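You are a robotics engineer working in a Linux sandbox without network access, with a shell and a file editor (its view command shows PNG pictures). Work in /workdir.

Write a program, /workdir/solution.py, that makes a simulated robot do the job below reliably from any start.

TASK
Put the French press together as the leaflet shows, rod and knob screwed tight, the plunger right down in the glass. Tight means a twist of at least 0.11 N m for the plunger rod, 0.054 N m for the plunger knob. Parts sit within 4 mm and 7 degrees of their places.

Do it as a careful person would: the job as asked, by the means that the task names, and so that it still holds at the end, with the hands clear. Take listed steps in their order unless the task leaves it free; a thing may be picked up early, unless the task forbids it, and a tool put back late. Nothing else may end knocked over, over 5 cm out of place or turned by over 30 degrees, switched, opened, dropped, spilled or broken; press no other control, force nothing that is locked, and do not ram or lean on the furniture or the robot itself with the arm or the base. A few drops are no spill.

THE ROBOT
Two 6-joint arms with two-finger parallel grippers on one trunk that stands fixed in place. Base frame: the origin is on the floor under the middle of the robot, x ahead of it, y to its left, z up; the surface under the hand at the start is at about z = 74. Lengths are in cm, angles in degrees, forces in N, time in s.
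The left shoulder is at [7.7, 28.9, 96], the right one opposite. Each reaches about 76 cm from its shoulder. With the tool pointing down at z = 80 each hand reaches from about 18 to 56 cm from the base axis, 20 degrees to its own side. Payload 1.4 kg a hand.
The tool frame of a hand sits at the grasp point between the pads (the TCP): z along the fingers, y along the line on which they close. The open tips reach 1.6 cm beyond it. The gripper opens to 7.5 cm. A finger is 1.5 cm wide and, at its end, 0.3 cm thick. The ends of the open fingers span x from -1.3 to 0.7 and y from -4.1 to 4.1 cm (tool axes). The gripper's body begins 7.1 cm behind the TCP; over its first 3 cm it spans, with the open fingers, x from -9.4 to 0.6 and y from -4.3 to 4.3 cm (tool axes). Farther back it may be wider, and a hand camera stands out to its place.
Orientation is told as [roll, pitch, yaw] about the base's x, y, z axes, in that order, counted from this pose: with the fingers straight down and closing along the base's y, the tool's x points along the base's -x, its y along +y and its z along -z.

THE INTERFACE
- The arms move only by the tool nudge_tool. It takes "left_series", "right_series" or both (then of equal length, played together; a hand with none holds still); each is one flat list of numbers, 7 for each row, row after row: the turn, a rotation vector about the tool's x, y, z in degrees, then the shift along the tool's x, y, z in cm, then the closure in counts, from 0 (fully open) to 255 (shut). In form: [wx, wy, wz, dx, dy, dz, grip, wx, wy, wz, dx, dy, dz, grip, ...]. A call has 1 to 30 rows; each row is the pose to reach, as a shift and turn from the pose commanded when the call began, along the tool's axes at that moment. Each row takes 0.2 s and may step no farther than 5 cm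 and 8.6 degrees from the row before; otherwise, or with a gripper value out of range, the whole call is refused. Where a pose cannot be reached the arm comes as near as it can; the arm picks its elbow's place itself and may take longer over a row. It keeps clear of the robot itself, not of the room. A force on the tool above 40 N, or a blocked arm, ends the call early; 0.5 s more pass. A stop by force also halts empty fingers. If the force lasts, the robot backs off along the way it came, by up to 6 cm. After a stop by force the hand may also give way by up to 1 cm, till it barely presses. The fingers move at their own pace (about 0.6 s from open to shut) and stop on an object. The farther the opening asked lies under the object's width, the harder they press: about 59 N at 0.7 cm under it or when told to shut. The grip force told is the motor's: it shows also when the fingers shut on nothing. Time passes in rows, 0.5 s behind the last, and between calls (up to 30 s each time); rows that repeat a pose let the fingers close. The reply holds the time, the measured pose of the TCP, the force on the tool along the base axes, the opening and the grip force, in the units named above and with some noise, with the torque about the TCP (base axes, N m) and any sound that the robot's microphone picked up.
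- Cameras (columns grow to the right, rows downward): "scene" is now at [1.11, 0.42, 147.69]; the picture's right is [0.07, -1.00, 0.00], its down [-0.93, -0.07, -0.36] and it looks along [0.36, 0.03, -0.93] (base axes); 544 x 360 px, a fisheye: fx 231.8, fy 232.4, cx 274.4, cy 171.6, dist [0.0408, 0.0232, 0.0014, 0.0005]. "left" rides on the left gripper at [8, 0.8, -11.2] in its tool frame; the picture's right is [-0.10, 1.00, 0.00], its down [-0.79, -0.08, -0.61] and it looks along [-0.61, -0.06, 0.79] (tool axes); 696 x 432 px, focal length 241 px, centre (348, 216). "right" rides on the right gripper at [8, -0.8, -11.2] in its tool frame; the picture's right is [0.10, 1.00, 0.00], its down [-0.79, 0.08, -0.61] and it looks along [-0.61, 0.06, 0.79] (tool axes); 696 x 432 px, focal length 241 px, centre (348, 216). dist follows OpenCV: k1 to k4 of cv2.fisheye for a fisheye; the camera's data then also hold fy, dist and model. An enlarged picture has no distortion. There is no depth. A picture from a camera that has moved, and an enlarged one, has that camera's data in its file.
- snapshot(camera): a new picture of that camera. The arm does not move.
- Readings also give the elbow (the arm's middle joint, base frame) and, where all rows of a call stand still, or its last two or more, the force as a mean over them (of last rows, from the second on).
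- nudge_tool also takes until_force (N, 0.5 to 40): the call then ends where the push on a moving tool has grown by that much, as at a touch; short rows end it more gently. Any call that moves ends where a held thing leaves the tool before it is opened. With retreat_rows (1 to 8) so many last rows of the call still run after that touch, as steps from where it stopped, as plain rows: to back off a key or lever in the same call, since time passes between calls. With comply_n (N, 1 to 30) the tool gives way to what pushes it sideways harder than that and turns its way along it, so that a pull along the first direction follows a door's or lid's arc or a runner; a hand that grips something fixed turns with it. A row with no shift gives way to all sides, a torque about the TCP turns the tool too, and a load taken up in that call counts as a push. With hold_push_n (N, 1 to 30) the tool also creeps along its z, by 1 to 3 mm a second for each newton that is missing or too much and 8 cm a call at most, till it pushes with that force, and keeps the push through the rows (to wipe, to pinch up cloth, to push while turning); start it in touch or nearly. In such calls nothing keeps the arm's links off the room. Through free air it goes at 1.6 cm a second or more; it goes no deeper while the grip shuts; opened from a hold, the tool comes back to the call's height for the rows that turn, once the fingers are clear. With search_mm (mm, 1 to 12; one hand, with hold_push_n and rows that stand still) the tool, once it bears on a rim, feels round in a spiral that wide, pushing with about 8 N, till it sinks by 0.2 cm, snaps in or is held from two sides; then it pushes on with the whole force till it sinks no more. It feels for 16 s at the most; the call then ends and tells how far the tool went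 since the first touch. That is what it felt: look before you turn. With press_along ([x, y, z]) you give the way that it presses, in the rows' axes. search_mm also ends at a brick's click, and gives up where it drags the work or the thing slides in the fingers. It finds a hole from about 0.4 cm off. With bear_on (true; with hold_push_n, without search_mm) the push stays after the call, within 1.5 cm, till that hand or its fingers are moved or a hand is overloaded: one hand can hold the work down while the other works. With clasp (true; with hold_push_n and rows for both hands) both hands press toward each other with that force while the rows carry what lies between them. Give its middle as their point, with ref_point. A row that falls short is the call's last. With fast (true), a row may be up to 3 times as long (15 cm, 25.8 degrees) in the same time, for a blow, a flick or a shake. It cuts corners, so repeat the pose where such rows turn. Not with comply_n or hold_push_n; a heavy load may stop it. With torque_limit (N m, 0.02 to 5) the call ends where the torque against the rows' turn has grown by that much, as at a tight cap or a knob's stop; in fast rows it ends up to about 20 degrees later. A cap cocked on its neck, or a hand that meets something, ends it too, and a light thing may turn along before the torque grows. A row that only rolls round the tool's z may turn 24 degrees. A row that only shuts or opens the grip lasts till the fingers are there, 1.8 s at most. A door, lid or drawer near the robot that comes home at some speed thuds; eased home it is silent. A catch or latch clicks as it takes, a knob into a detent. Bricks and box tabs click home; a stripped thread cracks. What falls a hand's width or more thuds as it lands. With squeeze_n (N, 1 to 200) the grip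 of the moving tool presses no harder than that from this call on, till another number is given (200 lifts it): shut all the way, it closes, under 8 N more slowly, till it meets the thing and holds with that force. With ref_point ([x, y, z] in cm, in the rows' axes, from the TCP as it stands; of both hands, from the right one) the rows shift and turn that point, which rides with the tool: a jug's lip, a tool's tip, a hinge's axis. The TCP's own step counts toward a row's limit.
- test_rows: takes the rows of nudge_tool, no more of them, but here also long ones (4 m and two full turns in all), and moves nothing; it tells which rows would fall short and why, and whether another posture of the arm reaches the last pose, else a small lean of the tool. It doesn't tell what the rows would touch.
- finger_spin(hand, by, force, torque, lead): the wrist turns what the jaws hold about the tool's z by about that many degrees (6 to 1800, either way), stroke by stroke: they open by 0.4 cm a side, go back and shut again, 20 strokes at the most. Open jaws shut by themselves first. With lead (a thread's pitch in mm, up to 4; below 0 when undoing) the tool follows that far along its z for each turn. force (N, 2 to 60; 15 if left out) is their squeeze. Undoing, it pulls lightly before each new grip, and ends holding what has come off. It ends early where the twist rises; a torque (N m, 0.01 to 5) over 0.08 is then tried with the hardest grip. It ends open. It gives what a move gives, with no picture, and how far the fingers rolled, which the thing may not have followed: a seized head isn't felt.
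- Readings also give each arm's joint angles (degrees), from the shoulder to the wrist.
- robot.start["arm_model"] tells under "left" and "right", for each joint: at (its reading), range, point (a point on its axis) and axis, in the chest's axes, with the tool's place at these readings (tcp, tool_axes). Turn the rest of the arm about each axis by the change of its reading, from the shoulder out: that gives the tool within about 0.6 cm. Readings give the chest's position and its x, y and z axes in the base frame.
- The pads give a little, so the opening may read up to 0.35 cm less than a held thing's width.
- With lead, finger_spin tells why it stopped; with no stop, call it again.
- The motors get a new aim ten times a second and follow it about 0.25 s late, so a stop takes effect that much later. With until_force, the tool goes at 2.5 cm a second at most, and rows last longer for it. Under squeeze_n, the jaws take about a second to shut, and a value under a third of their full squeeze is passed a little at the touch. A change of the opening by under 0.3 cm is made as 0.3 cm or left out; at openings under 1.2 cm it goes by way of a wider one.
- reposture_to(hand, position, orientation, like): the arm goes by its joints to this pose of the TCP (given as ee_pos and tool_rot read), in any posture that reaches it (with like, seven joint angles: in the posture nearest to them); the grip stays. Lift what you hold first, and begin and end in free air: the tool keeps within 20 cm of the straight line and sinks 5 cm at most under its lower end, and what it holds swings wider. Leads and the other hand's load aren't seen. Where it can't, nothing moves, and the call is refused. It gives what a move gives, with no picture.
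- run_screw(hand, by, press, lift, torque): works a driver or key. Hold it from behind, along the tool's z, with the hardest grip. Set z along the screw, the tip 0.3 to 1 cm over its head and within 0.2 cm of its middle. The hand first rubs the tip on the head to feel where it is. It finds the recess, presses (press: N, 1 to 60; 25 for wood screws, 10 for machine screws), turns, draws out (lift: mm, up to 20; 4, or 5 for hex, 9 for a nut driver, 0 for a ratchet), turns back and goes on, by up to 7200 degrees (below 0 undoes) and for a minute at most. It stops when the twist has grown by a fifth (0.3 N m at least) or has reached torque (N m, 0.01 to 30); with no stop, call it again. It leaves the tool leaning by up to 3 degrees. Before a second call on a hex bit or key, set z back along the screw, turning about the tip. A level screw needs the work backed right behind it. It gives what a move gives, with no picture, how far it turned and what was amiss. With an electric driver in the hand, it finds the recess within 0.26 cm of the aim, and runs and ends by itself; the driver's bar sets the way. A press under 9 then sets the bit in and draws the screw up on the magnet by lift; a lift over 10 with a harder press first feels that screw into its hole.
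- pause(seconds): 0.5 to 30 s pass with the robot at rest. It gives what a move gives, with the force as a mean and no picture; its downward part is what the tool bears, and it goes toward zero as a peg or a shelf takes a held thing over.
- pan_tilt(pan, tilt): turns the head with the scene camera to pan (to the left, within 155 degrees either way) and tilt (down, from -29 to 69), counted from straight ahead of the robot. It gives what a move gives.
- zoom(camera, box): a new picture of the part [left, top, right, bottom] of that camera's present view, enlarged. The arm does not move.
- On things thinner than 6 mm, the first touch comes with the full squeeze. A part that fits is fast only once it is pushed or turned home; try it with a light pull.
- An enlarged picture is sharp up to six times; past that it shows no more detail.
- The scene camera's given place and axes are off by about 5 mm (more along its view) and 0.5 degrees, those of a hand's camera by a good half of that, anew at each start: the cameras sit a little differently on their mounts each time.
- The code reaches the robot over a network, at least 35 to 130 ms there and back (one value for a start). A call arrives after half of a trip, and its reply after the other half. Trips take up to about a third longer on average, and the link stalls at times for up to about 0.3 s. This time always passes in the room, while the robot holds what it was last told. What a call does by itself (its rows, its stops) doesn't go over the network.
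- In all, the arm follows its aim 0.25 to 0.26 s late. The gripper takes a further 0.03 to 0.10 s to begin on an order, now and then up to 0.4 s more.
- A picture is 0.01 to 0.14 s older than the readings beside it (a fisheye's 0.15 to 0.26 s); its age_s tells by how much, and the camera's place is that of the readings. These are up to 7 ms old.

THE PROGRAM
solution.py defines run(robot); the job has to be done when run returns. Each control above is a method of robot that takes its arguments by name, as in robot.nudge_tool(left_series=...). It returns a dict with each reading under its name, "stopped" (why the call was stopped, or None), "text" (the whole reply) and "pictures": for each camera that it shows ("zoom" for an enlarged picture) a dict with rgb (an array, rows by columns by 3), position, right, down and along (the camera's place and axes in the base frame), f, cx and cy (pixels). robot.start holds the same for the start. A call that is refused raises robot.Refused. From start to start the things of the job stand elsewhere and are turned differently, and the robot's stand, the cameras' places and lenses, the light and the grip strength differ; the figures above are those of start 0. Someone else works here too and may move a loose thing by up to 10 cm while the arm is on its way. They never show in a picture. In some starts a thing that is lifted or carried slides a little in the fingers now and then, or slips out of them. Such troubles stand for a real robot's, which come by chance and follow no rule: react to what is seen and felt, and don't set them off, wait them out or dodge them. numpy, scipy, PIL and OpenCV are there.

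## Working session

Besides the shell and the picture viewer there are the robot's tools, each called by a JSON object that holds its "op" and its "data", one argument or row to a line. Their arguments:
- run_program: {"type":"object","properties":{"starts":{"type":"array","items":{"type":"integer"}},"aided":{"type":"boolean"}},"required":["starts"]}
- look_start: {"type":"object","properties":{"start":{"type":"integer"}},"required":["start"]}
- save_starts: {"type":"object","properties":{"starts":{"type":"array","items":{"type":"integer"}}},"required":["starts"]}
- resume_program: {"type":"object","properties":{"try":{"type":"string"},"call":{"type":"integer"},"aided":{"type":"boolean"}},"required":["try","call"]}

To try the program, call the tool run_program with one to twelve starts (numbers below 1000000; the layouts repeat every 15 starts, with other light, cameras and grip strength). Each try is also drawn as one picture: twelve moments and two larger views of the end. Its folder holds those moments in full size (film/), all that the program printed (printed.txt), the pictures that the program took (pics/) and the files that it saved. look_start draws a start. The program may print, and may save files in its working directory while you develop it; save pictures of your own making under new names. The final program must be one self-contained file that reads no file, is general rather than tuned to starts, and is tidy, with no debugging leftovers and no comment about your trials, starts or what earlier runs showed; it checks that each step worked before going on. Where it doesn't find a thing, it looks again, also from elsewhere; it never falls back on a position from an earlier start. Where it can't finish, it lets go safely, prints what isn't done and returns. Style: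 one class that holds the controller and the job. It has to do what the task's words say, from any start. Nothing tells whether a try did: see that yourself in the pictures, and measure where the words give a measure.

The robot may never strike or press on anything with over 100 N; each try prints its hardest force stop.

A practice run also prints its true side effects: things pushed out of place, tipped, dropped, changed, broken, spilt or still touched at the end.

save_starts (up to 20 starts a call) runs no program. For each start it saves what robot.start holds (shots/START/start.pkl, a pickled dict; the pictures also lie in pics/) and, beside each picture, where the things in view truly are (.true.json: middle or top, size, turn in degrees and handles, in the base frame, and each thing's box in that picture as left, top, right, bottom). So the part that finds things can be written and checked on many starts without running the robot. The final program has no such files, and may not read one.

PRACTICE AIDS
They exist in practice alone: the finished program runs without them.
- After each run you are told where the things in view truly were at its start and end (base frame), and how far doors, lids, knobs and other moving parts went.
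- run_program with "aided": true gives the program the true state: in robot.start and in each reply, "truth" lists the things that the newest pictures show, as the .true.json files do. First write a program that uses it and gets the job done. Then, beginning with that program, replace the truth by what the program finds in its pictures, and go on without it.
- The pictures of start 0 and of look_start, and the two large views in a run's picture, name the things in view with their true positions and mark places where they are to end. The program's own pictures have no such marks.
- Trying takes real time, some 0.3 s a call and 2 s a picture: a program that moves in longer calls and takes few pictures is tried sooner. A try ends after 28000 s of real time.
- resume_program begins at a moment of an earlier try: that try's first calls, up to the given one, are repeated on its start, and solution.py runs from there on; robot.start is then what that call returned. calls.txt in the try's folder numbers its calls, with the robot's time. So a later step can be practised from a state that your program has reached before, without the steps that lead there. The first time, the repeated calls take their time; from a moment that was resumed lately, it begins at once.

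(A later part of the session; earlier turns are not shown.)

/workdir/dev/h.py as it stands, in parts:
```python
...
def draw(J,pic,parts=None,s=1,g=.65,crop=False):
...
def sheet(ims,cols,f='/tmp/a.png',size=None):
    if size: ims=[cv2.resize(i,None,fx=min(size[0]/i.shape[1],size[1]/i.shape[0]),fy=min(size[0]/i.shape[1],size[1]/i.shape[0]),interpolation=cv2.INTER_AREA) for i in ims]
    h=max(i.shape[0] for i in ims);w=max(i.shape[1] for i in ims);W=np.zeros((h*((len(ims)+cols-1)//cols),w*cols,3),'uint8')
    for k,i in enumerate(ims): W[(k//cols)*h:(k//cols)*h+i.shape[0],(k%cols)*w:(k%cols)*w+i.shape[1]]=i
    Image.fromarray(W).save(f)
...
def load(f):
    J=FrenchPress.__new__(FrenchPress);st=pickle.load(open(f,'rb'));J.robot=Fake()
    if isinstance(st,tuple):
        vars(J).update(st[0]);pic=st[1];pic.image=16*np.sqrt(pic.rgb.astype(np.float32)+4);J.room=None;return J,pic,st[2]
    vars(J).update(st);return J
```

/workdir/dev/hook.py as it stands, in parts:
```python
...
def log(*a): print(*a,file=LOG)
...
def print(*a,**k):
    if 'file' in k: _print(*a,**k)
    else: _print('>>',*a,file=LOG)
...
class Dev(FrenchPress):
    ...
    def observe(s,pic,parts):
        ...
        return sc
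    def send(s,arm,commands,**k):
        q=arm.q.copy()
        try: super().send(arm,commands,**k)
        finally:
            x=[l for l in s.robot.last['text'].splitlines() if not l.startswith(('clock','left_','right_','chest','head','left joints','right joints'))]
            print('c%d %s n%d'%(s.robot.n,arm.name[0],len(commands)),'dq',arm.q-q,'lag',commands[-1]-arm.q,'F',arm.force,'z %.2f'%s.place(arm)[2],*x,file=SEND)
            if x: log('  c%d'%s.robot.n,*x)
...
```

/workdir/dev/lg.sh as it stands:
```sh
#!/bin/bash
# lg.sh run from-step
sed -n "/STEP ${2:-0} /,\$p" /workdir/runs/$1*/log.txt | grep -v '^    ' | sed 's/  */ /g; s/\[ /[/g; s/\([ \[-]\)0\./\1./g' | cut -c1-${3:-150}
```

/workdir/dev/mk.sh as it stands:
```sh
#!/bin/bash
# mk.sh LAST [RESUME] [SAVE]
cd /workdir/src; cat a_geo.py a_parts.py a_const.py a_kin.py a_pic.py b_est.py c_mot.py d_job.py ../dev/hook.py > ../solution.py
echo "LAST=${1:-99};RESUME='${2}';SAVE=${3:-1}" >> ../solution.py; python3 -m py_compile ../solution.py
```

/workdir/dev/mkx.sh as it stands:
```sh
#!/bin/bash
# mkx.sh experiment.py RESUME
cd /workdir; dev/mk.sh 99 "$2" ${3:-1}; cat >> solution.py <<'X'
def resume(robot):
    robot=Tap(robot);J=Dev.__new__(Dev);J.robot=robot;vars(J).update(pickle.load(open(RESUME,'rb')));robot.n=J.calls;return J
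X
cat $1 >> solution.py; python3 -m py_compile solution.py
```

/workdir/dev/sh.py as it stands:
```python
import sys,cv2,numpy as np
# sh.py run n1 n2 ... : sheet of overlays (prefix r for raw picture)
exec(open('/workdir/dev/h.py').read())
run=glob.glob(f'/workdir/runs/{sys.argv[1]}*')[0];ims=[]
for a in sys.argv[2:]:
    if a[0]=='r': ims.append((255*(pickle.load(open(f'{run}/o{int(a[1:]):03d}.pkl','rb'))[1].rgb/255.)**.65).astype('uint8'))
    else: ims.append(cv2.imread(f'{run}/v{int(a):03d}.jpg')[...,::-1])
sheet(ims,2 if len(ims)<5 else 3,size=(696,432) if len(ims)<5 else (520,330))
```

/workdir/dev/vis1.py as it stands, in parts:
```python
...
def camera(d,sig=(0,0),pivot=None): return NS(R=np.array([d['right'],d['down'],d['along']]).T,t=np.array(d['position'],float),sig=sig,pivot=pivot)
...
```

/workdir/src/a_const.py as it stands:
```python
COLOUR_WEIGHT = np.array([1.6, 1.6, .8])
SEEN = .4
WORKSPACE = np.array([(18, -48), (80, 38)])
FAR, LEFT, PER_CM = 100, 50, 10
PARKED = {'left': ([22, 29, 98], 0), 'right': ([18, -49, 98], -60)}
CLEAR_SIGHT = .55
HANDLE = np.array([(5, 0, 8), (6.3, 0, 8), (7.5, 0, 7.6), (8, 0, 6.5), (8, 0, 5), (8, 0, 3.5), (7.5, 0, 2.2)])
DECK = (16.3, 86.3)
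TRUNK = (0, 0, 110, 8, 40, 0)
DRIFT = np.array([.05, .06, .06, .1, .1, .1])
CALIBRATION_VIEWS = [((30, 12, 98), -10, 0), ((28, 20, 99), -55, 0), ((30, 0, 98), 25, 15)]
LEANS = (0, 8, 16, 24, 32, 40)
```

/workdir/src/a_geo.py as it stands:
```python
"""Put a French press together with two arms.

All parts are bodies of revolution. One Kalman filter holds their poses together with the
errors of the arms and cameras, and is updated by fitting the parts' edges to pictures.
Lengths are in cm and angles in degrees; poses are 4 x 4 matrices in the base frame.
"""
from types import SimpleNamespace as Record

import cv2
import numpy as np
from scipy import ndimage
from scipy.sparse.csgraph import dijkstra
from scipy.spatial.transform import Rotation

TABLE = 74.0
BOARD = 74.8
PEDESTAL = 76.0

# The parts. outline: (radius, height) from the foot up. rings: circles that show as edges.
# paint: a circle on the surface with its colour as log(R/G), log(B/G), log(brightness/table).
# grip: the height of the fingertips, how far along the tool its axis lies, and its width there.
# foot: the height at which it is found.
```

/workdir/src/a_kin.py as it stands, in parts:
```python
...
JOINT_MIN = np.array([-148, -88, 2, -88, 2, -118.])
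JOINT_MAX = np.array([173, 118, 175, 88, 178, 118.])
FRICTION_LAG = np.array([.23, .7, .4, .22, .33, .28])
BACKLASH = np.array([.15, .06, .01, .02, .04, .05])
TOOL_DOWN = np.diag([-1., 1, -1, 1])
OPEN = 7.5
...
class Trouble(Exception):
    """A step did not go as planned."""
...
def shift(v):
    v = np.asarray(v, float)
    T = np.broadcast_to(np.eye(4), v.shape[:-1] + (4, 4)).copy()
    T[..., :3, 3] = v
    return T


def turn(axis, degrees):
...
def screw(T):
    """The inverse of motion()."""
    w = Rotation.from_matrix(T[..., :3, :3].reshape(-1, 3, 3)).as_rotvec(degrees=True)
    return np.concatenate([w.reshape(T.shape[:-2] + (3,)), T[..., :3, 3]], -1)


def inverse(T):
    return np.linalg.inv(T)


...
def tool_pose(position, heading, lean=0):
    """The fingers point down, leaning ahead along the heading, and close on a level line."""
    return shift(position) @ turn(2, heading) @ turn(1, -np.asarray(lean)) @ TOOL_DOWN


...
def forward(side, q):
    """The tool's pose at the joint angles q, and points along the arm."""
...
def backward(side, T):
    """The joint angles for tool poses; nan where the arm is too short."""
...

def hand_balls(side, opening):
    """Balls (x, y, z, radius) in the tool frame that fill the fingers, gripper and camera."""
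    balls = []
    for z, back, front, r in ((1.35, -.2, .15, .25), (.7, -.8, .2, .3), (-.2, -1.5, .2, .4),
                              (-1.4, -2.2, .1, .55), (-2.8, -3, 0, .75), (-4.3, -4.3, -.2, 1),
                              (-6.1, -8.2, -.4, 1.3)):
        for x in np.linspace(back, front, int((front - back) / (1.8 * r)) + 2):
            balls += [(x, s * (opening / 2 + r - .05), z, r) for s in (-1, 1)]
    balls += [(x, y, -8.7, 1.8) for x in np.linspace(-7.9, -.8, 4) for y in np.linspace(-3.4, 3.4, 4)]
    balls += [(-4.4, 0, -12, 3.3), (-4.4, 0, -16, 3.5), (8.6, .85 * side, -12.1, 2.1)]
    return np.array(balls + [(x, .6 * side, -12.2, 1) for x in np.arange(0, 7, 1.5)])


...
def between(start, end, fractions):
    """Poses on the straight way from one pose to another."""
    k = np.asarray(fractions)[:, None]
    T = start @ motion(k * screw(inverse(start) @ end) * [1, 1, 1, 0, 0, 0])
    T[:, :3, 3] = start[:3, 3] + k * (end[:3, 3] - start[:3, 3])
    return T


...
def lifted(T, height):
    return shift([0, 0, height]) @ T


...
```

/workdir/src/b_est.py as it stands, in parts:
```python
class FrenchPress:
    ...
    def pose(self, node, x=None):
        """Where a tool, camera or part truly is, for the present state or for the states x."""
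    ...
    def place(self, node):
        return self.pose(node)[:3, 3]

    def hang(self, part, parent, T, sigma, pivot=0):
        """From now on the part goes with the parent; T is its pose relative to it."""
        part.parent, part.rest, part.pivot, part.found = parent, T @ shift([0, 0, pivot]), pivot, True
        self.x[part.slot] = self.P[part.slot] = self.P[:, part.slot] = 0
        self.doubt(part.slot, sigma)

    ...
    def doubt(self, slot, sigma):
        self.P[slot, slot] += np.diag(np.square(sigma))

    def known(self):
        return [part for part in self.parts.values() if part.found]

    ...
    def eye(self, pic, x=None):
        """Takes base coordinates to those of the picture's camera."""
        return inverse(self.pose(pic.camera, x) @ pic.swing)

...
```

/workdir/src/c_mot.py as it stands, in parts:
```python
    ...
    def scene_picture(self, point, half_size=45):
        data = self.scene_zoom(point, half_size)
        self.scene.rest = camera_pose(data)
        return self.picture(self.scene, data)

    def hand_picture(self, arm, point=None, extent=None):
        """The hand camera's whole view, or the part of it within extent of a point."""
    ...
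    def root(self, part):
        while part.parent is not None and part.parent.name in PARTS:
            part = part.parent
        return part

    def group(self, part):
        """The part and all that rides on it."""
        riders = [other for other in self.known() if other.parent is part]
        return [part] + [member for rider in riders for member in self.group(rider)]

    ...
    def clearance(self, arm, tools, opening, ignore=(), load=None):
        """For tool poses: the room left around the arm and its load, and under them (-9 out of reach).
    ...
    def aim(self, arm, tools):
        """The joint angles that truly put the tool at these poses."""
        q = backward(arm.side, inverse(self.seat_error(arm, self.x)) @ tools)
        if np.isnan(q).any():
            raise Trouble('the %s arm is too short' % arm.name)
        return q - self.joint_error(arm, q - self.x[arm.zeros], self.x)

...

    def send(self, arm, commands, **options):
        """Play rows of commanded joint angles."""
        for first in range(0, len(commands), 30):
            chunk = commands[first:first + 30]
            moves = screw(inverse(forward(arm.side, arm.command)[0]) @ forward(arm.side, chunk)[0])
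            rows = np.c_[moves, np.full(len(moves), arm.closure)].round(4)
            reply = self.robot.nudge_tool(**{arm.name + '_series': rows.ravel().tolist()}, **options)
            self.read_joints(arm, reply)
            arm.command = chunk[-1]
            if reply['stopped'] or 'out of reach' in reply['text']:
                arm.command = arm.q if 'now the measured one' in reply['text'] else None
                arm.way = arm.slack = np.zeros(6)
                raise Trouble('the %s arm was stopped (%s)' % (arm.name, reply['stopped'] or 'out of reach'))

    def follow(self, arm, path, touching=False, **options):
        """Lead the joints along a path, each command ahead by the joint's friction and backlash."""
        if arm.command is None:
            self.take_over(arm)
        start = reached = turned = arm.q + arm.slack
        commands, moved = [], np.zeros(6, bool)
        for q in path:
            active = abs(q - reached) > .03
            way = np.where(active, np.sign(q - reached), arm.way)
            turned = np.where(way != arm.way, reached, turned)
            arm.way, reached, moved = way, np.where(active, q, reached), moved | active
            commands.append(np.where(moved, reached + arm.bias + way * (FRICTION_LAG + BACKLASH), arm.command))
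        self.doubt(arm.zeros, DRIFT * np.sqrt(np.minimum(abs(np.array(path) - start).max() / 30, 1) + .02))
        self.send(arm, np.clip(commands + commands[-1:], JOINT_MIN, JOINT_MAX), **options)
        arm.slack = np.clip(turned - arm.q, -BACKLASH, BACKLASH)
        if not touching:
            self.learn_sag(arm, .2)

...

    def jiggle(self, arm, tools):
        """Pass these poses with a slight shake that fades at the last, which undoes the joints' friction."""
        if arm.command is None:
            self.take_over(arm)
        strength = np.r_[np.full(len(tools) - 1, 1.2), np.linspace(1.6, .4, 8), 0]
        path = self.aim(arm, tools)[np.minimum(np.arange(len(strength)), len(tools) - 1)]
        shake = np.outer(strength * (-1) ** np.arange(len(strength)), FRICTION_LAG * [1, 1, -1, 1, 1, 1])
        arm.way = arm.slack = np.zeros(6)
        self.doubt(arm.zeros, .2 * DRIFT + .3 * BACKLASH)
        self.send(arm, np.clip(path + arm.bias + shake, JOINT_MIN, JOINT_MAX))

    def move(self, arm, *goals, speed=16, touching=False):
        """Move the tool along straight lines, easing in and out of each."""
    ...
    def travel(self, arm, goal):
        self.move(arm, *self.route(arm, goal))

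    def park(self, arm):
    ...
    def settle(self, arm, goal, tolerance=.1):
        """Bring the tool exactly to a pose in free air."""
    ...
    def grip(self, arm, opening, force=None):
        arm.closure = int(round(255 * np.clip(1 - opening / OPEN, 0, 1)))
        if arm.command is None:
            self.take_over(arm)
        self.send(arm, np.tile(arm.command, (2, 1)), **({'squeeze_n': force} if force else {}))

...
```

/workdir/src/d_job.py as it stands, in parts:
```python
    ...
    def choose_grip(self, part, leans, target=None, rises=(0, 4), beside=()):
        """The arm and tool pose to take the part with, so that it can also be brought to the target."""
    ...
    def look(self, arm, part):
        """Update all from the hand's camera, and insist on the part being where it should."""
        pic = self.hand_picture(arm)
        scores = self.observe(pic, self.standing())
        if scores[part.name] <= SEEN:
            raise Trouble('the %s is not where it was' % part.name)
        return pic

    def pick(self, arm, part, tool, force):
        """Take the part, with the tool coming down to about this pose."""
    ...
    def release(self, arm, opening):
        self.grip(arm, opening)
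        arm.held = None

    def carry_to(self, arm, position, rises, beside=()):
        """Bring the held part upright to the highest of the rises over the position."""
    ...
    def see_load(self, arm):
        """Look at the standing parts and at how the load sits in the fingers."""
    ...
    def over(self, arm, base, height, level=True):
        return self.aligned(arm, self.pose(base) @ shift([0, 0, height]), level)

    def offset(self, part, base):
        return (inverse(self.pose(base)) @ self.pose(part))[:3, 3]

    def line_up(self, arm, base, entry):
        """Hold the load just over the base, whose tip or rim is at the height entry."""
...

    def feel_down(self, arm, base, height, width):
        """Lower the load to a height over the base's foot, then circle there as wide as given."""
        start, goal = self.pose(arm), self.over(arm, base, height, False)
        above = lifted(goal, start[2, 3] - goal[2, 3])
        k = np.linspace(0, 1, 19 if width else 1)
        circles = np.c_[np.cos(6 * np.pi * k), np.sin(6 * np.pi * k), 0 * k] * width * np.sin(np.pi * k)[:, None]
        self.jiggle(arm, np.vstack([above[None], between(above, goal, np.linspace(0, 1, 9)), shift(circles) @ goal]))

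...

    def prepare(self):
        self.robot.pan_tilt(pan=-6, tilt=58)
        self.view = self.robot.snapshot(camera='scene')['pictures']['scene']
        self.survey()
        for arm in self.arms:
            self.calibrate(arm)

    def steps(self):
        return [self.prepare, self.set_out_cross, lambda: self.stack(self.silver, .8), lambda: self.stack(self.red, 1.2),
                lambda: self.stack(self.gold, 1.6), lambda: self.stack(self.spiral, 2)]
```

View /tmp/a.png

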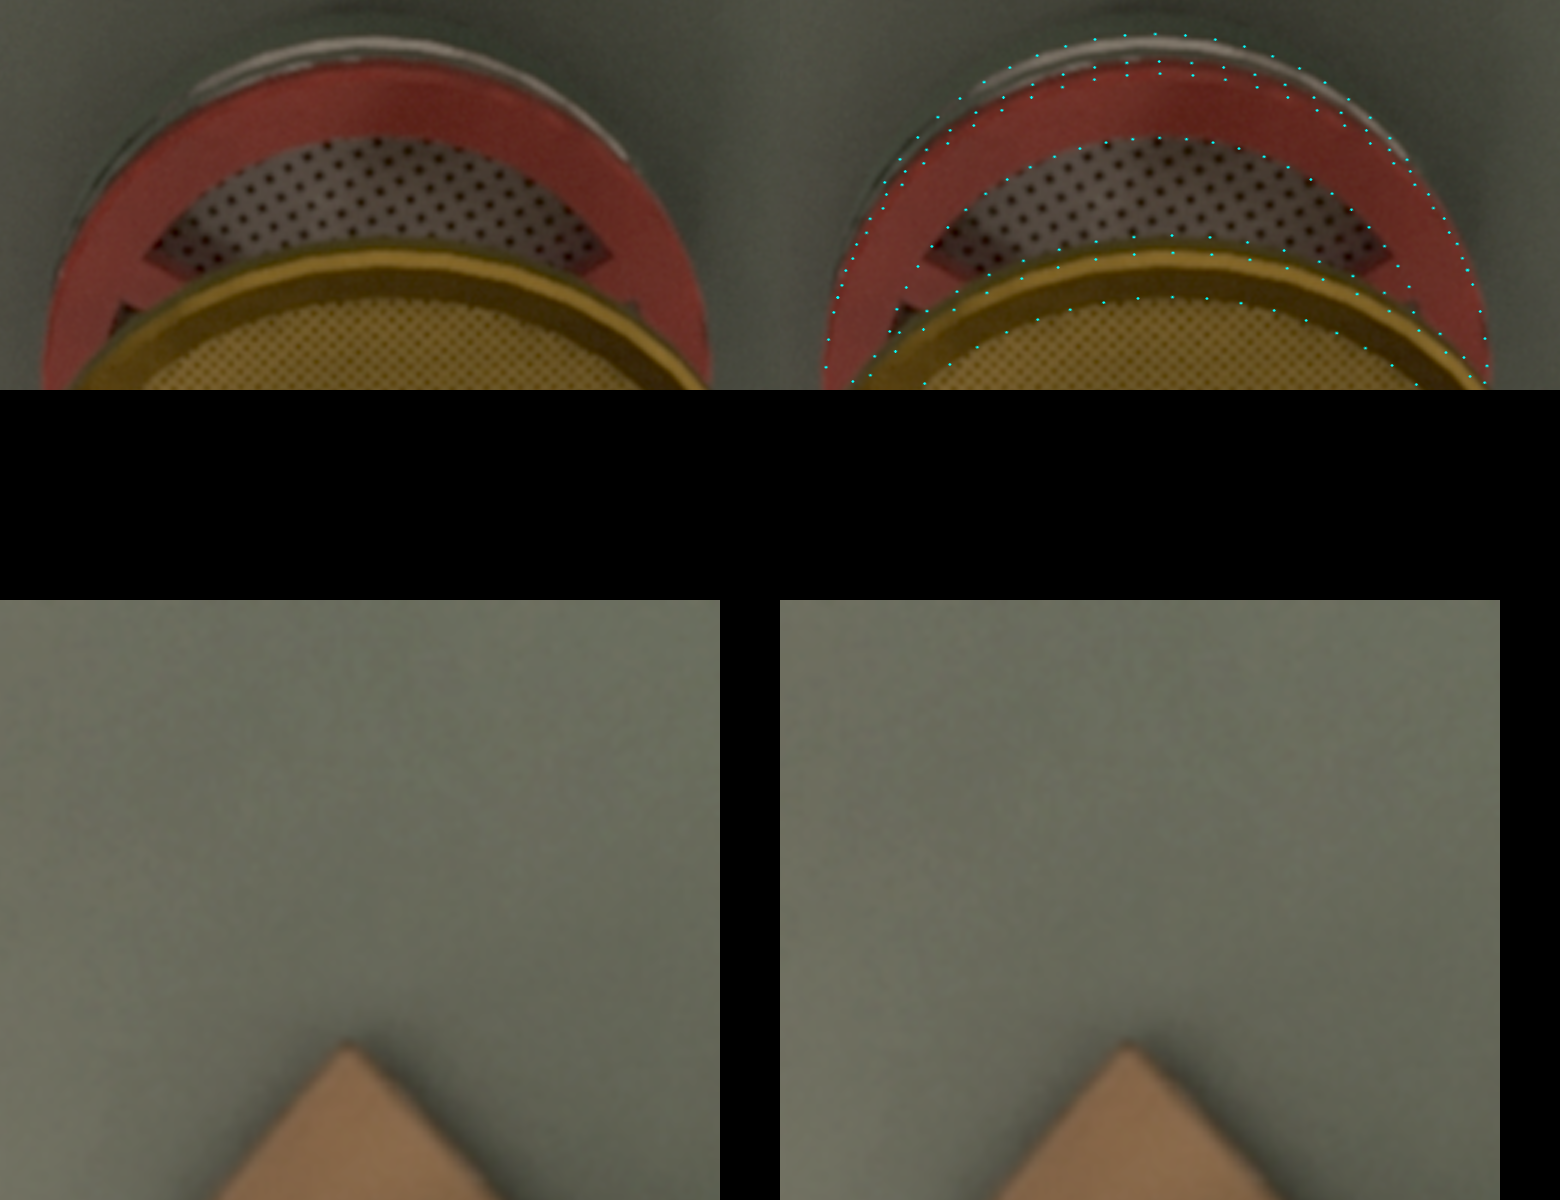

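```bash
cd /workdir && cat > dev/x1.py <<'E'
def run(robot):
    J=resume(robot);a=J.left;out=[]
    J.park(J.right);J.grip(a,0,200)
    for hd in (-40,40):
        base=tool_pose([36,-.3+(0),86],hd,0);base[:2,3]=(33,14);J.travel(a,base)
        base[2,3]=76.5;J.settle(a,base);base[2,3]=75.6
        for d in [(0,0,-z) for z in (0,.5,1,2,3,4)]+[(1,0,-4),(-1,0,-4),(0,1,-4),(0,-1,-4),(0,0,-3),(0,0,-1),(0,0,1)]:
            J.jiggle(a,np.array([shift(d)@base]*2));out.append((a.q.copy(),a.command.copy(),a.bias.copy(),a.force,a.torque))
            log(d,a.command-a.q-a.bias,a.force,a.torque,J.place(a)-base[:3,3])
        J.move(a,lifted(base,10))
    pickle.dump(out,open('k.pkl','wb'))
E
dev/mkx.sh dev/x1.py /workdir/runs/021_start0/s02.pkl
```

```text
(no output)
```

{"op": "resume_program", "data": {
  "try": "runs/021_start0",
  "call": 46
}}

```text
start 0: the program ran to its end; ended at 216 s after 39 calls; force stops 0; side effects: none; picture: runs/022_start0/film.png
truly, at the start (base frame, cm): press frame middle [45.4, -16.9, 78.4], turned -138.0 degrees; glass beaker middle [62.4, -31.6, 80.1], turned 131.0 degrees; cross plate middle [56.6, -0.8, 75.8], turned 88.0 degrees; silver mesh middle [49.7, 19.9, 76.2], turned -79.0 degrees; red spacer middle [51.4, 11.0, 76.2], turned -79.0 degrees; gold mesh middle [40.9, 18.1, 76.2], turned -79.0 degrees; spiral plate middle [42.6, 9.3, 76.3], turned -79.0 degrees; splash guard middle [27.0, 4.1, 75.2], turned 120.0 degrees; copper lid middle [25.8, -19.7, 75.3], turned -129.0 degrees; guide bush middle [54.9, -9.7, 74.4], turned -10.0 degrees; plunger rod middle [57.0, 16.7, 83.1], turned -169.0 degrees; plunger knob middle [33.6, -7.2, 75.5], turned 25.0 degrees; drying board middle [48.6, 15.1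, 75.3], turned -79.0 degrees; press leaflet middle [73.5, 6.4, 87.3], turned -87.0 degrees
truly, at the end (base frame, cm): press frame middle [45.4, -16.9, 78.4], turned -138.0 degrees; glass beaker middle [62.4, -31.6, 80.1], turned 131.0 degrees; cross plate middle [35.4, -0.1, 75.8], turned 110.0 degrees; silver mesh middle [49.7, 19.9, 76.2], turned -79.0 degrees; red spacer middle [51.4, 11.0, 76.2], turned -79.0 degrees; gold mesh middle [40.9, 18.1, 76.2], turned -79.0 degrees; spiral plate middle [42.6, 9.3, 76.3], turned -79.0 degrees; splash guard middle [27.0, 4.1, 75.2], turned 120.0 degrees; copper lid middle [25.8, -19.7, 75.3], turned -129.0 degrees; plunger rod middle [57.0, 16.7, 83.1], turned -169.0 degrees; plunger knob middle [33.6, -7.2, 75.5], turned 25.0 degrees; drying board middle [48.6, 15.1, 75.3], turned -79.0 degrees; price sign middle [28.0, -57.0, 77.0], turned -86.0 degrees; slate middle [44.0, -56.0, 74.7], turned -90.0 degrees; press leaflet middle [73.5, 6.4, 87.3], turned -87.0 degrees
```

```bash
cd /workdir && sed 's/  */ /g' runs/022*/log.txt; cat > dev/v4.py <<'E'
exec(open('/workdir/dev/h.py').read())
D=pickle.load(open(glob.glob('runs/022*/k.pkl')[0],'rb'));A=[];L=[]
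for q,c,b,F,M in D:
    T=forward(1,q+np.vstack([np.zeros(6),.01*np.eye(6)]))[0]
    v=(T[1:,:3,3]-T[0,:3,3])/100/np.radians(.01);w=screw(T[1:]@inverse(T[0]))[:,:3]/.01
    A.append(-(v@F+w@M));L.append(c-q-b)
A,L=np.array(A),np.array(L)
for j in range(6): p=np.polyfit(A[:,j],L[:,j],1);print(j,'deg/Nm',p,'res',np.std(L[:,j]-np.polyval(p,A[:,j])),'range',np.ptp(A[:,j]))
E
python3 dev/v4.py
```

```text
 route r 3 [ 18. -49. 98.] 0.1s
 route l 1 [33. 14. 86.] 0.0s
 settle [ 0.03 -0.07 0.01] 3
(0, 0, 0) [-0.07 0.32 0.25 -0.26 -0.05 -0.2 ] [0.7 0. 1.9] [ 0.01 0.05 -0.03] [ 0.13 -0.13 0.24]
(0, 0, -0.5) [-0.06 1. 0.52 -1.31 -0.05 0.01] [-0.8 0.1 4.2] [0.07 0.01 0. ] [ 0.14 -0.12 0.21]
(0, 0, -1) [-0.09 1.54 0.89 -2.45 -0.28 -0.18] [1. 0.7 6.6] [0.05 0.09 0.02] [ 0.16 -0.1 0.15]
(0, 0, -2) [-0.09 2.84 1.41 -4.53 -0.38 -0.16] [-0.2 -0.9 14.2] [0.11 0.12 0.02] [ 0.18 -0.08 0.05]
(0, 0, -3) [-0.16 4.24 1.72 -6.47 -0.38 -0.14] [-1.3 0.7 19.5] [-0.03 0. 0.02] [ 0.15 -0.12 -0.05]
(0, 0, -4) [-0.17 5.3 2.63 -9.09 -0.47 -0.23] [-0.7 0.6 25.4] [-0.06 0. 0.02] [ 0.19 -0.14 -0.13]
(1, 0, -4) [-0.27 5.53 1.55 -9.39 0.64 -0.23] [-3.5 1.3 25.3] [-0.03 -0.02 0. ] [ 0.29 0. -0.14]
(-1, 0, -4) [ 0.17 5.62 2.68 -7.72 -1.28 0.23] [-0.5 0.3 26.5] [0.16 0.2 0.03] [ 0.05 -0.2 -0.15]
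(0, 1, -4) [-0.6 5.61 2.53 -8.15 0.86 -0.65] [-1.2 -1.9 25.4] [0.17 0.23 0.02] [ 0.22 0.1 -0.15]
(0, -1, -4) [ 0.08 5.43 1.87 -9.19 -1.98 0.25] [-1.1 1.7 26.3] [-0.03 0. 0.02] [ 0.08 -0.34 -0.14]
(0, 0, -3) [-0.16 4.15 1.84 -6.56 -0.39 -0.14] [-0.8 0.8 19.6] [-0.05 -0.03 -0.01] [ 0.16 -0.12 -0.06]
(0, 0, -1) [-0.14 1.37 1.1 -2.66 -0.36 0.02] [ 0.7 -0.7 8.5] [ 0.04 0.07 -0.01] [ 0.17 -0.09 0.12]
(0, 0, 1) [-0.2 -0.24 0.21 -0.08 -0.05 0.08] [ 0.5 0.2 -1.2] [0.01 0.03 0. ] [-0.02 -0.09 0.94]
 route l 1 [33. 14. 86.] 0.0s
 settle [ 0.01 0.07 -0.04] 3
(0, 0, 0) [-0. 0.32 0.13 -0.28 0.07 -0.03] [0.1 0.2 0.8] [0. 0. 0.01] [ 0.07 -0.06 0.2 ]
(0, 0, -0.5) [ 0.25 1. 0.4 -1.32 0.45 0.28] [-1.1 0.1 4.2] [ 0.03 0. -0.01] [ 0.09 -0.04 0.16]
(0, 0, -1) [ 0.16 1.73 0.58 -2.25 0.55 0.18] [-0.7 1.1 10.1] [ 0.07 0.01 -0.02] [ 0.07 -0.12 0.09]
(0, 0, -2) [ 0.48 3.03 1.27 -4.71 1.05 0.5 ] [-2.6 3.7 14.7] [0.15 0.03 0.01] [ 0.08 -0.1 0.01]
(0, 0, -3) [ 0.69 4.48 1.68 -6.91 1.34 0.81] [-1.7 3. 24.2] [ 0.25 0.02 -0.02] [ 0.07 -0.07 -0.1 ]
(0, 0, -4) [ 0.99 5.85 2.24 -9.27 1.96 1.13] [-2.9 4.8 28.6] [0.26 0.02 0.04] [ 0.1 -0.1 -0.17]
(1, 0, -4) [ 0.82 5.78 1.53 -9.96 2.88 0.98] [-3.1 4.7 28.6] [0.21 0.02 0.03] [ 0.19 -0.07 -0.16]
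(-1, 0, -4) [ 1.38 6.22 2.13 -7.51 1.45 1.13] [-2.2 6.8 31.2] [0.32 0.02 0.01] [-0.02 -0.15 -0.23]
(0, 1, -4) [ 0.69 5.73 2.12 -8.17 4.29 0.85] [-1.7 4. 30.2] [0.22 0.04 0. ] [ 0.09 0.02 -0.16]
(0, -1, -4) [ 1.36 6.05 1.96 -9.83 0.1 1.36] [-1.6 7.6 30.7] [ 0.29 -0.02 0.05] [ 0.08 -0.28 -0.2 ]
(0, 0, -3) [ 0.75 4.47 1.66 -6.83 1.47 0.71] [-2.1 3.5 23.5] [0.27 0.02 0.02] [ 0.1 -0.09 -0.1 ]
(0, 0, -1) [ 0.36 1.68 0.72 -2.47 0.85 0.39] [-0.5 1.6 8.9] [0.1 0.03 0.01] [ 0.08 -0.1 0.14]
(0, 0, 1) [ 0.15 0.01 0.04 -0.36 -0.06 -0.14] [-0.9 0.8 -0.5] [-0.01 0. -0.01] [-0.05 0.12 1.03]
0 deg/Nm [ 0.85 -0.01] res 0.1864491600930512 range 2.5734819176262946
1 deg/Nm [0.73 0.03] res 0.257315717185483 range 8.652031331058813
2 deg/Nm [0.62 0.22] res 0.22355438971017016 range 4.1126555315231865
3 deg/Nm [ 6.52 -0.87] res 1.2437147108929458 range 1.7861017972741178
4 deg/Nm [4.54 0.05] res 0.4483145362557735 range 1.117111841398363
5 deg/Nm [ 6.64 -0.11] res 0.23963754457691377 range 0.29154087152541097
```

```bash
cd /workdir && python3 - <<'E'
p='src/a_kin.py';s=open(p).read()
s=s.replace("BACKLASH =","SOFTNESS = np.degrees(1 / np.array([80, 80, 80, 10, 10, 10]))\nBACKLASH =",1)
s=s.replace('''def hand_balls(''','''def strain(side, q):
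    """How far the commands must lead the joints for each newton that the tool presses down with."""
    heights = forward(side, q[..., None, :] + np.vstack([np.zeros(6), .01 * np.eye(6)]))[0][..., 2, 3]
    return SOFTNESS * (heights[..., :1] - heights[..., 1:]) / 100 / np.radians(.01)


def hand_balls(''')
open(p,'w').write(s)
p='src/c_mot.py';s=open(p).read()
s=s.replace('''    def send(self, arm, commands, **options):
        """Play rows of commanded joint angles."""
''','''    def send(self, arm, commands, push=0, **options):
        """Play rows of commanded joint angles, pressing down with the force push (one or for each row)."""
        commands = commands + np.reshape(push, (-1, 1)) * strain(arm.side, commands + self.x[arm.zeros])
        commands = np.clip(commands, JOINT_MIN, JOINT_MAX)
''')
s=s.replace("self.send(arm, np.clip(commands + commands[-1:], JOINT_MIN, JOINT_MAX), **options)","self.send(arm, np.array(commands + commands[-1:]), **options)")
s=s.replace("def jiggle(self, arm, tools):","def jiggle(self, arm, tools, push=(0, 0)):")
s=s.replace("self.send(arm, np.clip(path + arm.bias + shake, JOINT_MIN, JOINT_MAX))","self.send(arm, path + arm.bias + shake, np.interp(range(len(path)), [-1, len(tools) + 2], push))")
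open(p,'w').write(s)

p='src/d_job.py';s=open(p).read()
a=s.index("    def feel_down(self");b=s.index("    def prepare(self")
s=s[:a]+'''    def lower(self, arm, base, height, aside=(0, 0)):
        """Bring the load straight down to a height over the base's foot; aside is along the tool's x and y."""
        start = self.pose(arm)
        goal = shift(np.r_[start[:2, :2] @ aside, 0]) @ self.over(arm, base, height, False)
        above = lifted(goal, start[2, 3] - goal[2, 3])
        steps = 6 + int(2 * (start[2, 3] - goal[2, 3]))
        self.jiggle(arm, between(above, goal, np.linspace(-2, steps, steps + 3).clip(0) / steps))

    def enter(self, arm, base, entry):
        """Get the load started on the base's peg or in its mouth, trying around the place if need be."""
        for tries in SEARCH:
            self.line_up(arm, base, entry)
            for aside in tries:
                self.lower(arm, base, entry - .8, aside)
                print('enter', aside, self.offset(arm.held, base) - [0, 0, entry], arm.force)
                if self.offset(arm.held, base)[2] < entry - .4:
                    return
                self.jiggle(arm, between(self.pose(arm), self.over(arm, base, entry + .6, False), [.3, .6, 1]))
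            self.doubt(self.root(base).slot, [0, 0, 0, .1, .1, 0])
        raise Trouble('the %s does not go onto the %s' % (arm.held.name, base.name))

    def mount(self, part, base, height):
        self.hang(part, base, shift([0, 0, height]), np.zeros(6))
        self.doubt(self.root(base).slot, [0, 0, 0, .15, .15, 0])

    def stack(self, part, height):
        """Slip a filter disc over the stud; height is that of its place above the cross plate's foot."""
        seat = self.place(self.cross) + [0, 0, height]
        rises = (0, self.cross.height - height + 3.5)
        arm, tool = self.choose_grip(part, LEANS, seat, rises, self.group(self.cross))
        self.pick(arm, part, tool, 30)
        self.move(arm, lifted(self.pose(arm), 3), speed=6)
        self.carry_to(arm, seat, rises, self.group(self.cross))
        self.see_load(arm)
        self.enter(arm, self.cross, self.cross.height)
        self.lower(arm, self.cross, height + .45)
        print('down', self.offset(part, self.cross) - [0, 0, height], arm.force)
        self.release(arm, OPEN)
        self.mount(part, self.cross, height)
        self.move(arm, lifted(self.pose(arm), 6), speed=10)
        self.look(arm, part)

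    def stroke_range(self, arm, hold, position, opening, ignore):
        """The longest run of turns about the upright, clockwise, that the hand can make at a position."""
        spins = -np.arange(0, 720, 6)
        tools = shift(position) @ turn(2, spins) @ hold
        free = np.minimum(*self.clearance(arm, tools, opening, ignore, load=False)) > 1.2
        q = np.nan_to_num(backward(arm.side, tools))
        free[1:] &= abs(np.diff(q, axis=0)).max(1) < 12
        labels, count = ndimage.label(free)
        return spins[labels == np.bincount(labels[free]).argmax()][:36] if count else spins[:0]

    def stroke(self, arm, axis, degrees, press, torque):
        """Turn the held part clockwise about an upright through axis; tells whether it got tight."""
        start = self.pose(arm)
        self.jiggle(arm, start[None], (0, press))
        spins = -np.arange(1, degrees // 7 + 1) * 7
        tools = shift(axis) @ turn(2, spins) @ shift(-axis) @ start
        z = self.place(arm)[2]
        try:
            self.follow(arm, self.aim(arm, tools), True, push=press, torque_limit=torque)
            print('stroke', degrees, self.place(arm) - tools[-1, :3, 3], z - start[2, 3], arm.force, arm.torque)
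            self.jiggle(arm, self.pose(arm)[None], (press, 0))
            return False
        except Trouble as t:
            print(t, screw(self.pose(arm) @ inverse(start))[2], arm.force, arm.torque)
            return True

    def screw_on(self, part, base, entry, torque):
        axis = self.place(base) + [0, 0, entry]
        ignore = self.group(self.cross) + [part]
        arm, tool = self.choose_grip(part, LEANS, axis, (0, 3), ignore)
        self.pick(arm, part, tool, 200)
        self.move(arm, lifted(self.pose(arm), 3), speed=6)
        hold = inverse(self.pose(part)) @ self.pose(arm)
        spins = self.stroke_range(arm, hold, axis, 2.5, ignore)
        print(spins)
        self.travel(arm, shift(axis + [0, 0, 3]) @ turn(2, spins[0]) @ hold)
        self.see_load(arm)
        self.line_up(arm, base, entry)
        self.lower(arm, base, entry - .8)
        print('enter', self.offset(arm.held, base) - [0, 0, entry], arm.force)
        self.stroke(arm, self.place(base), spins[0] - spins[-1], 4, torque)
        print('after', self.offset(arm.held, base) - [0, 0, entry], arm.force)
        self.observe(self.hand_picture(arm, self.place(part), 4), self.known())
        self.observe(self.scene_picture(self.place(part)), self.known())

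'''+s[b:]
s=s.replace("lambda: self.stack(self.spiral, 2)]","lambda: self.stack(self.spiral, 2),\n                lambda: self.screw_on(self.rod, self.cross, 3.6, .16)]")
open(p,'w').write(s)
p='src/a_const.py';s=open(p).read()
s+="SEARCH = [[(0, 0)], [(0, 0), (.2, 0), (-.2, 0)], [(0, .2), (0, -.2), (.38, 0), (-.38, 0)],\n          [(.22, .28), (-.22, .28), (-.22, -.28), (.22, -.28)]]\n"
open(p,'w').write(s)
E
dev/mk.sh 99 /workdir/runs/021_start0/s02.pkl
```

```text
(no output)
```

{"op": "resume_program", "data": {
  "try": "runs/021_start0",
  "call": 46,
  "aided": true
}}

```text
start 0: the program ran to its end; ended at 126 s after 8 calls; force stops 0; side effects: none; picture: runs/023_start0/film.png
truly, at the start (base frame, cm): press frame middle [45.4, -16.9, 78.4], turned -138.0 degrees; glass beaker middle [62.4, -31.6, 80.1], turned 131.0 degrees; cross plate middle [56.6, -0.8, 75.8], turned 88.0 degrees; silver mesh middle [49.7, 19.9, 76.2], turned -79.0 degrees; red spacer middle [51.4, 11.0, 76.2], turned -79.0 degrees; gold mesh middle [40.9, 18.1, 76.2], turned -79.0 degrees; spiral plate middle [42.6, 9.3, 76.3], turned -79.0 degrees; splash guard middle [27.0, 4.1, 75.2], turned 120.0 degrees; copper lid middle [25.8, -19.7, 75.3], turned -129.0 degrees; guide bush middle [54.9, -9.7, 74.4], turned -10.0 degrees; plunger rod middle [57.0, 16.7, 83.1], turned -169.0 degrees; plunger knob middle [33.6, -7.2, 75.5], turned 25.0 degrees; drying board middle [48.6, 15.1, 75.3], turned -79.0 degrees; press leaflet middle [73.5, 6.4, 87.3], turned -87.0 degrees
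truly, at the end (base frame, cm): press frame middle [45.4, -16.9, 78.4], turned -138.0 degrees; glass beaker middle [62.4, -31.6, 80.1], turned 131.0 degrees; cross plate middle [35.4, -0.1, 75.8], turned 110.0 degrees; silver mesh middle [49.7, 19.9, 76.2], turned -79.0 degrees; red spacer middle [51.4, 11.0, 76.2], turned -79.0 degrees; gold mesh middle [40.9, 18.1, 76.2], turned -79.0 degrees; spiral plate middle [42.6, 9.3, 76.3], turned -79.0 degrees; splash guard middle [27.0, 4.1, 75.2], turned 120.0 degrees; copper lid middle [25.8, -19.7, 75.3], turned -129.0 degrees; plunger rod middle [57.0, 16.7, 83.1], turned -169.0 degrees; plunger knob middle [33.6, -7.2, 75.5], turned 25.0 degrees; drying board middle [48.6, 15.1, 75.3], turned -79.0 degrees; price sign middle [28.0, -57.0, 77.0], turned -86.0 degrees; press leaflet middle [73.5, 6.4, 87.3], turned -87.0 degrees; slate middle [44.0, -56.0, 74.7], turned -90.0 degrees
failed at step 2 TypeError: Dev.send() takes 3 positional arguments but 4 were given
```

```bash
cd /workdir && dev/lg.sh 023 2 | grep '>>\|STEP\|err' | head -20; dev/lg.sh 023 6
```

```text
STEP 2 call 46 t 103.8
```

```bash
cd /workdir && sed -i 's/def send(s,arm,commands,\*\*k):/def send(s,arm,commands,*a,**k):/; s/super().send(arm,commands,\*\*k)/super().send(arm,commands,*a,**k)/' dev/hook.py && dev/mk.sh 99 /workdir/runs/021_start0/s02.pkl
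```

```text
(no output)
```

{"op": "resume_program", "data": {
  "try": "runs/021_start0",
  "call": 46,
  "aided": true
}}

```text
start 0: the program ran to its end; ended at 414 s after 153 calls; force stops 0; side effects: fp rod is still touched; picture: runs/024_start0/film.png
truly, at the start (base frame, cm): press frame middle [45.4, -16.9, 78.4], turned -138.0 degrees; glass beaker middle [62.4, -31.6, 80.1], turned 131.0 degrees; cross plate middle [56.6, -0.8, 75.8], turned 88.0 degrees; silver mesh middle [49.7, 19.9, 76.2], turned -79.0 degrees; red spacer middle [51.4, 11.0, 76.2], turned -79.0 degrees; gold mesh middle [40.9, 18.1, 76.2], turned -79.0 degrees; spiral plate middle [42.6, 9.3, 76.3], turned -79.0 degrees; splash guard middle [27.0, 4.1, 75.2], turned 120.0 degrees; copper lid middle [25.8, -19.7, 75.3], turned -129.0 degrees; guide bush middle [54.9, -9.7, 74.4], turned -10.0 degrees; plunger rod middle [57.0, 16.7, 83.1], turned -169.0 degrees; plunger knob middle [33.6, -7.2, 75.5], turned 25.0 degrees; drying board middle [48.6, 15.1, 75.3], turned -79.0 degrees; press leaflet middle [73.5, 6.4, 87.3], turned -87.0 degrees
truly, at the end (base frame, cm): press frame middle [45.4, -16.9, 78.4], turned -138.0 degrees; glass beaker middle [62.4, -31.6, 80.1], turned 131.0 degrees; cross plate middle [35.5, 0.3, 75.8], turned 95.0 degrees; silver mesh middle [35.5, 0.3, 75.0], turned 99.0 degrees; red spacer middle [35.5, 0.3, 75.4], turned -111.0 degrees; gold mesh middle [35.5, 0.2, 75.8], turned -148.0 degrees; spiral plate middle [35.5, 0.2, 76.3], turned -171.0 degrees; splash guard middle [27.0, 4.1, 75.2], turned 120.0 degrees; copper lid middle [25.8, -19.7, 75.3], turned -129.0 degrees; guide bush middle [54.9, -9.7,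 74.4], turned -10.0 degrees; plunger rod middle [35.5, 0.2, 85.5], turned 57.0 degrees; plunger knob middle [33.6, -7.2, 75.5], turned 25.0 degrees; price sign middle [28.0, -57.0, 77.0], turned -86.0 degrees; drying board middle [48.6, 15.0, 75.3], turned -79.0 degrees; slate middle [44.0, -56.0, 74.7], turned -90.0 degrees; press leaflet middle [73.5, 6.4, 87.3], turned -87.0 degrees
```

```bash
cd /workdir && dev/lg.sh 024 2 | grep '>>\|STEP\|err' | head -20; dev/lg.sh 024 6
```

```text
STEP 2 call 46 t 103.8
>> enter (0, 0) [-.11 .09 -.87] [-.3 1.3 .2]
>> down [.13 -.05 .64] [-.2 -1.1 1.6]
 err cro[-.34 .13 -.01] sil[-.34 .13 -.01]
STEP 3 call 75 t 171.9
>> enter (0, 0) [.02 -.01 -.7 ] [-.1 . .2]
>> down [.07 -.01 .44] [-.4 -.3 .5]
 err sil[-.29 .03 -. ] red[-.29 .03 -. ]
STEP 4 call 103 t 226.2
>> enter (0, 0) [.27 -.2 .01] [1. -1.4 3.6]
>> enter (0, 0) [.04 -.03 -.69] [-.3 .2 . ]
>> down [.09 -.09 .69] [.8 -.3 1.1]
 err red[-.35 -.02 -.01] gol[-.35 -.02 -.01]
STEP 5 call 140 t 296.2
>> enter (0, 0) [-.07 .1 -.75] [-.3 1.2 .1]
>> down [-.06 .01 .67] [.1 1.1 1.5]
 err gol[-.22 .02 -.01] spi[-.32 .02 -.01]
STEP 6 call 166 t 345.6
>> [-306 -312 -318 -324 -330 -336 -342 -348 -354 -360 -366 -372 -378 -384 -390 -396 -402 -408 -414 -420 -426 -432 -438 -444 -450 -456 -462 -468 -474 -
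>> enter [.07 -.02 -.47] [-.9 1.3 -1.1]
STEP 6 call 166 t 345.6
 pick left plunger rod lean 24 q [14. 48. 58. 51. 87. -8.]
 route l 3 [57. 17. 94.] .1s
 o52 c170 l f240 rod67 bus76 gla59 fra76 | .2 .04
 o53 c172 l f240 rod68 bus82 gla61 fra73 | .1 .07
 settle [.15 .07 .41] 4
 width .46 58.7
>> [-306 -312 -318 -324 -330 -336 -342 -348 -354 -360 -366 -372 -378 -384 -390 -396 -402 -408 -414 -420 -426 -432 -438 -444 -450 -456 -462 -468 -474 -
 -504 -510 -516]
 route l 3 [35. -. 95.] .1s
 o54 c181 l f240 cro68 spi66 gua71 bus78 fra69 | .2 .13 held [. . . -. .]
 o55 c181 l f240 rod69 | .0 .00 held [-.07 .17 -.01 . . ]
 settle [.09 -.03 -.13] 4
 o56 c187 l f895 cro60 sil78 red68 gol74 spi74 rod81 gua77 | .2 .09 held [.05 -.01 -.02 . .08]
 o57 c187 s f1339 cro44 sil78 red65 gol71 spi67 rod79 gua72 kno72 fra76 | .0 .02 held [.03 -.05 .07 -. -.13]
 settle [-.01 .03 .26] 3
 o58 c192 l f896 cro54 sil74 red74 gol82 spi71 rod79 gua74 | .2 .11 held [.02 .04 -. -. .01]
 o59 c192 s f1339 cro38 sil78 red63 gol67 spi69 rod78 gua73 kno72 fra77 | .0 .01 held [.02 -.01 .04 . -.06]
>> enter [.07 -.02 -.47] [-.9 1.3 -1.1]
>> stroke 210 [.11 .07 -.06] -.05016627243377059 [-1.1 2.3 2.3] [-.05 .02 .04]
>> after [.12 .1 -.48] [1.3 -.1 -1.1]
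 o60 c198 l f962 cro50 sil85 red73 gol78 spi77 rod85 gua32 kno42 | .5 .22 held [.02 .08 -.01 . .01]
 o61 c199 s f1335 cro39 sil36 red51 gol49 spi38 rod48 gua73 kno73 fra79 | .0 .01 held [.01 -.09 -.01 . .03]
 err gol[-.61 -.23 -.01] spi[-.61 -.23 -.01]
```

```bash
cd /workdir && python3 dev/sh.py 024 58 r60 61 r61; ls runs/024*/ | grep -v '^[ov][0-9]'
```

```text
calls.txt
film
film.png
log.txt
pics
printed.txt
s02.pkl
s03.pkl
s04.pkl
s05.pkl
s06.pkl
send.txt
solution.py
```

View /tmp/a.png

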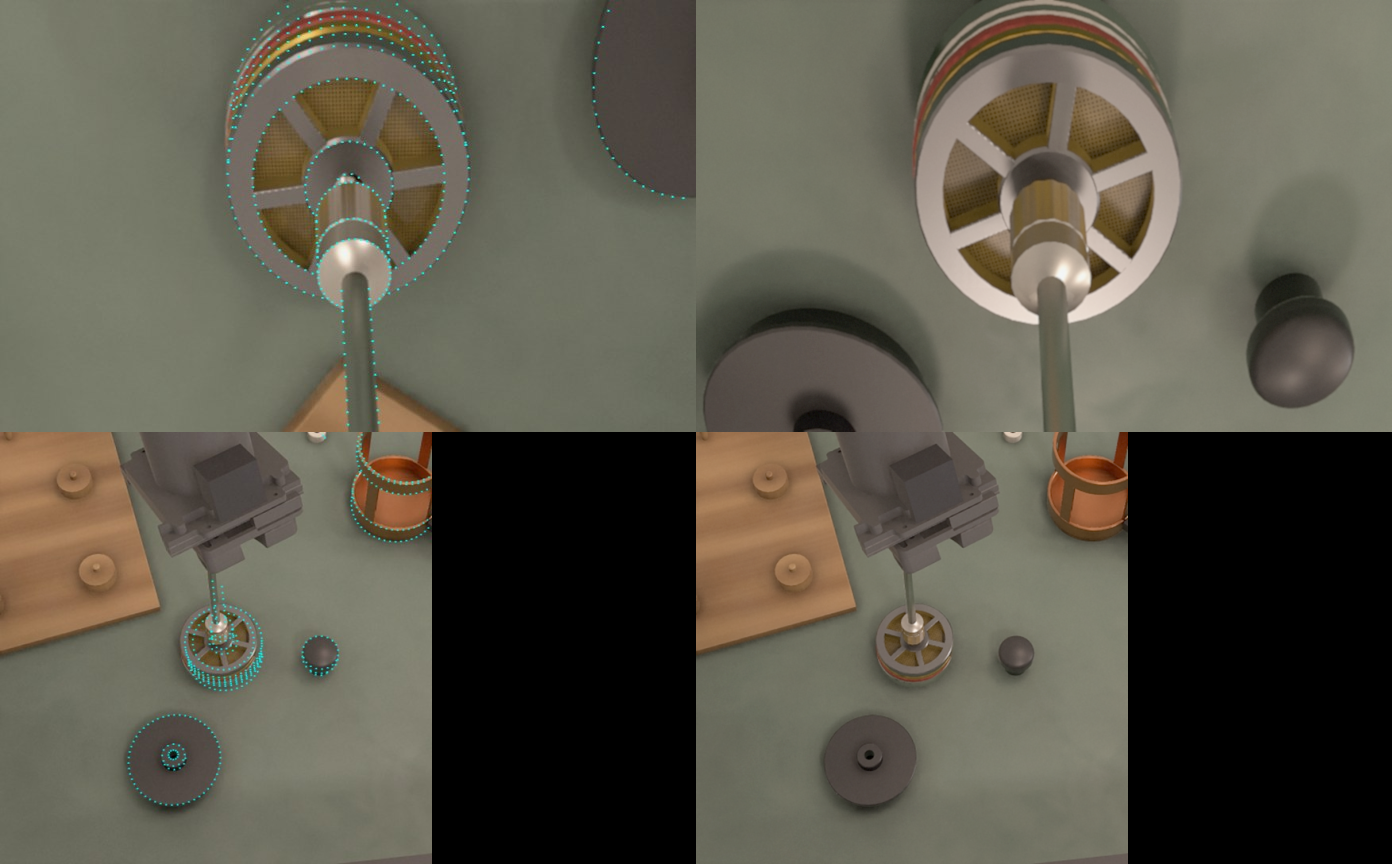

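```bash
cd /workdir && cat > dev/v5.py <<'E'
exec(open('/workdir/dev/h.py').read())
f=glob.glob('runs/024*/o060.pkl')[0]
J,pic,parts=load(f);a=J.left;x0=J.x.copy();sd=np.sqrt(np.diag(J.P));ims=[draw(J,pic)]
print('q',a.q,'sd cross',sd[J.cross.slot],'zeros',sd[a.zeros],'sag',J.x[a.sag],sd[a.sag],'cam',sd[a.camera.slot],'rod',sd[J.rod.slot])
def rep(J,sc):
    d=J.x-x0;a=J.left;print({k[:5]:round(v,2) for k,v in sc.items() if v==v});print(' cross',d[J.cross.slot][3:],'zeros',d[a.zeros],'sag',d[a.sag],'seat',d[a.seat],'cam',d[a.camera.slot],'rod',d[J.rod.slot])
rep(J,J.observe(pic,parts))
J,pic,parts=load(f);J.doubt(J.left.zeros,np.full(6,.5));rep(J,J.observe(pic,parts));ims.append(draw(J,pic))
sheet(ims,2)
E
python3 dev/v5.py
```

```text
q [  43.9    36.87   70.1    78.82   69.8  -106.4 ] sd cross [0.   0.   0.   0.17 0.16 0.01] zeros [0.27 0.24 0.25 0.18 0.16 0.23] sag [-0.    0.03 -0.01  0.75  0.73 -0.  ] [0.   0.01 0.04 0.13 0.38 0.  ] cam [0.04 0.11 0.13 0.04 0.02 0.02] rod [0.12 0.27 0.   0.06 0.02 0.03]
{'cross': np.float64(0.5), 'silve': np.float64(0.86), 'red s': np.float64(0.73), 'gold ': np.float64(0.79), 'spira': np.float64(0.78), 'plung': np.float64(0.43), 'splas': np.float64(0.33)}
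 cross [-0.  0.  0.] zeros [ 0.25 -0.    0.15  0.01 -0.02 -0.23] sag [ 0.   0.  -0.   0.  -0.1 -0. ] seat [ 0.    0.02 -0.    0.    0.   -0.01] cam [ 0.01 -0.01  0.01  0.   -0.    0.01] rod [ 0.02  0.08  0.    0.01 -0.    0.01]
{'cross': np.float64(0.55), 'silve': np.float64(0.9), 'red s': np.float64(0.77), 'gold ': np.float64(0.77), 'spira': np.float64(0.74), 'plung': np.float64(0.38), 'splas': np.float64(0.48)}
 cross [-0.  0. -0.] zeros [ 0.11 -0.19  0.57  0.22  0.04 -2.51] sag [ 0.    0.   -0.    0.    0.04 -0.  ] seat [-0.    0.01 -0.    0.   -0.   -0.01] cam [ 0. -0.  0.  0.  0. -0.] rod [ 0.02  0.08  0.    0.01 -0.    0.02]
```

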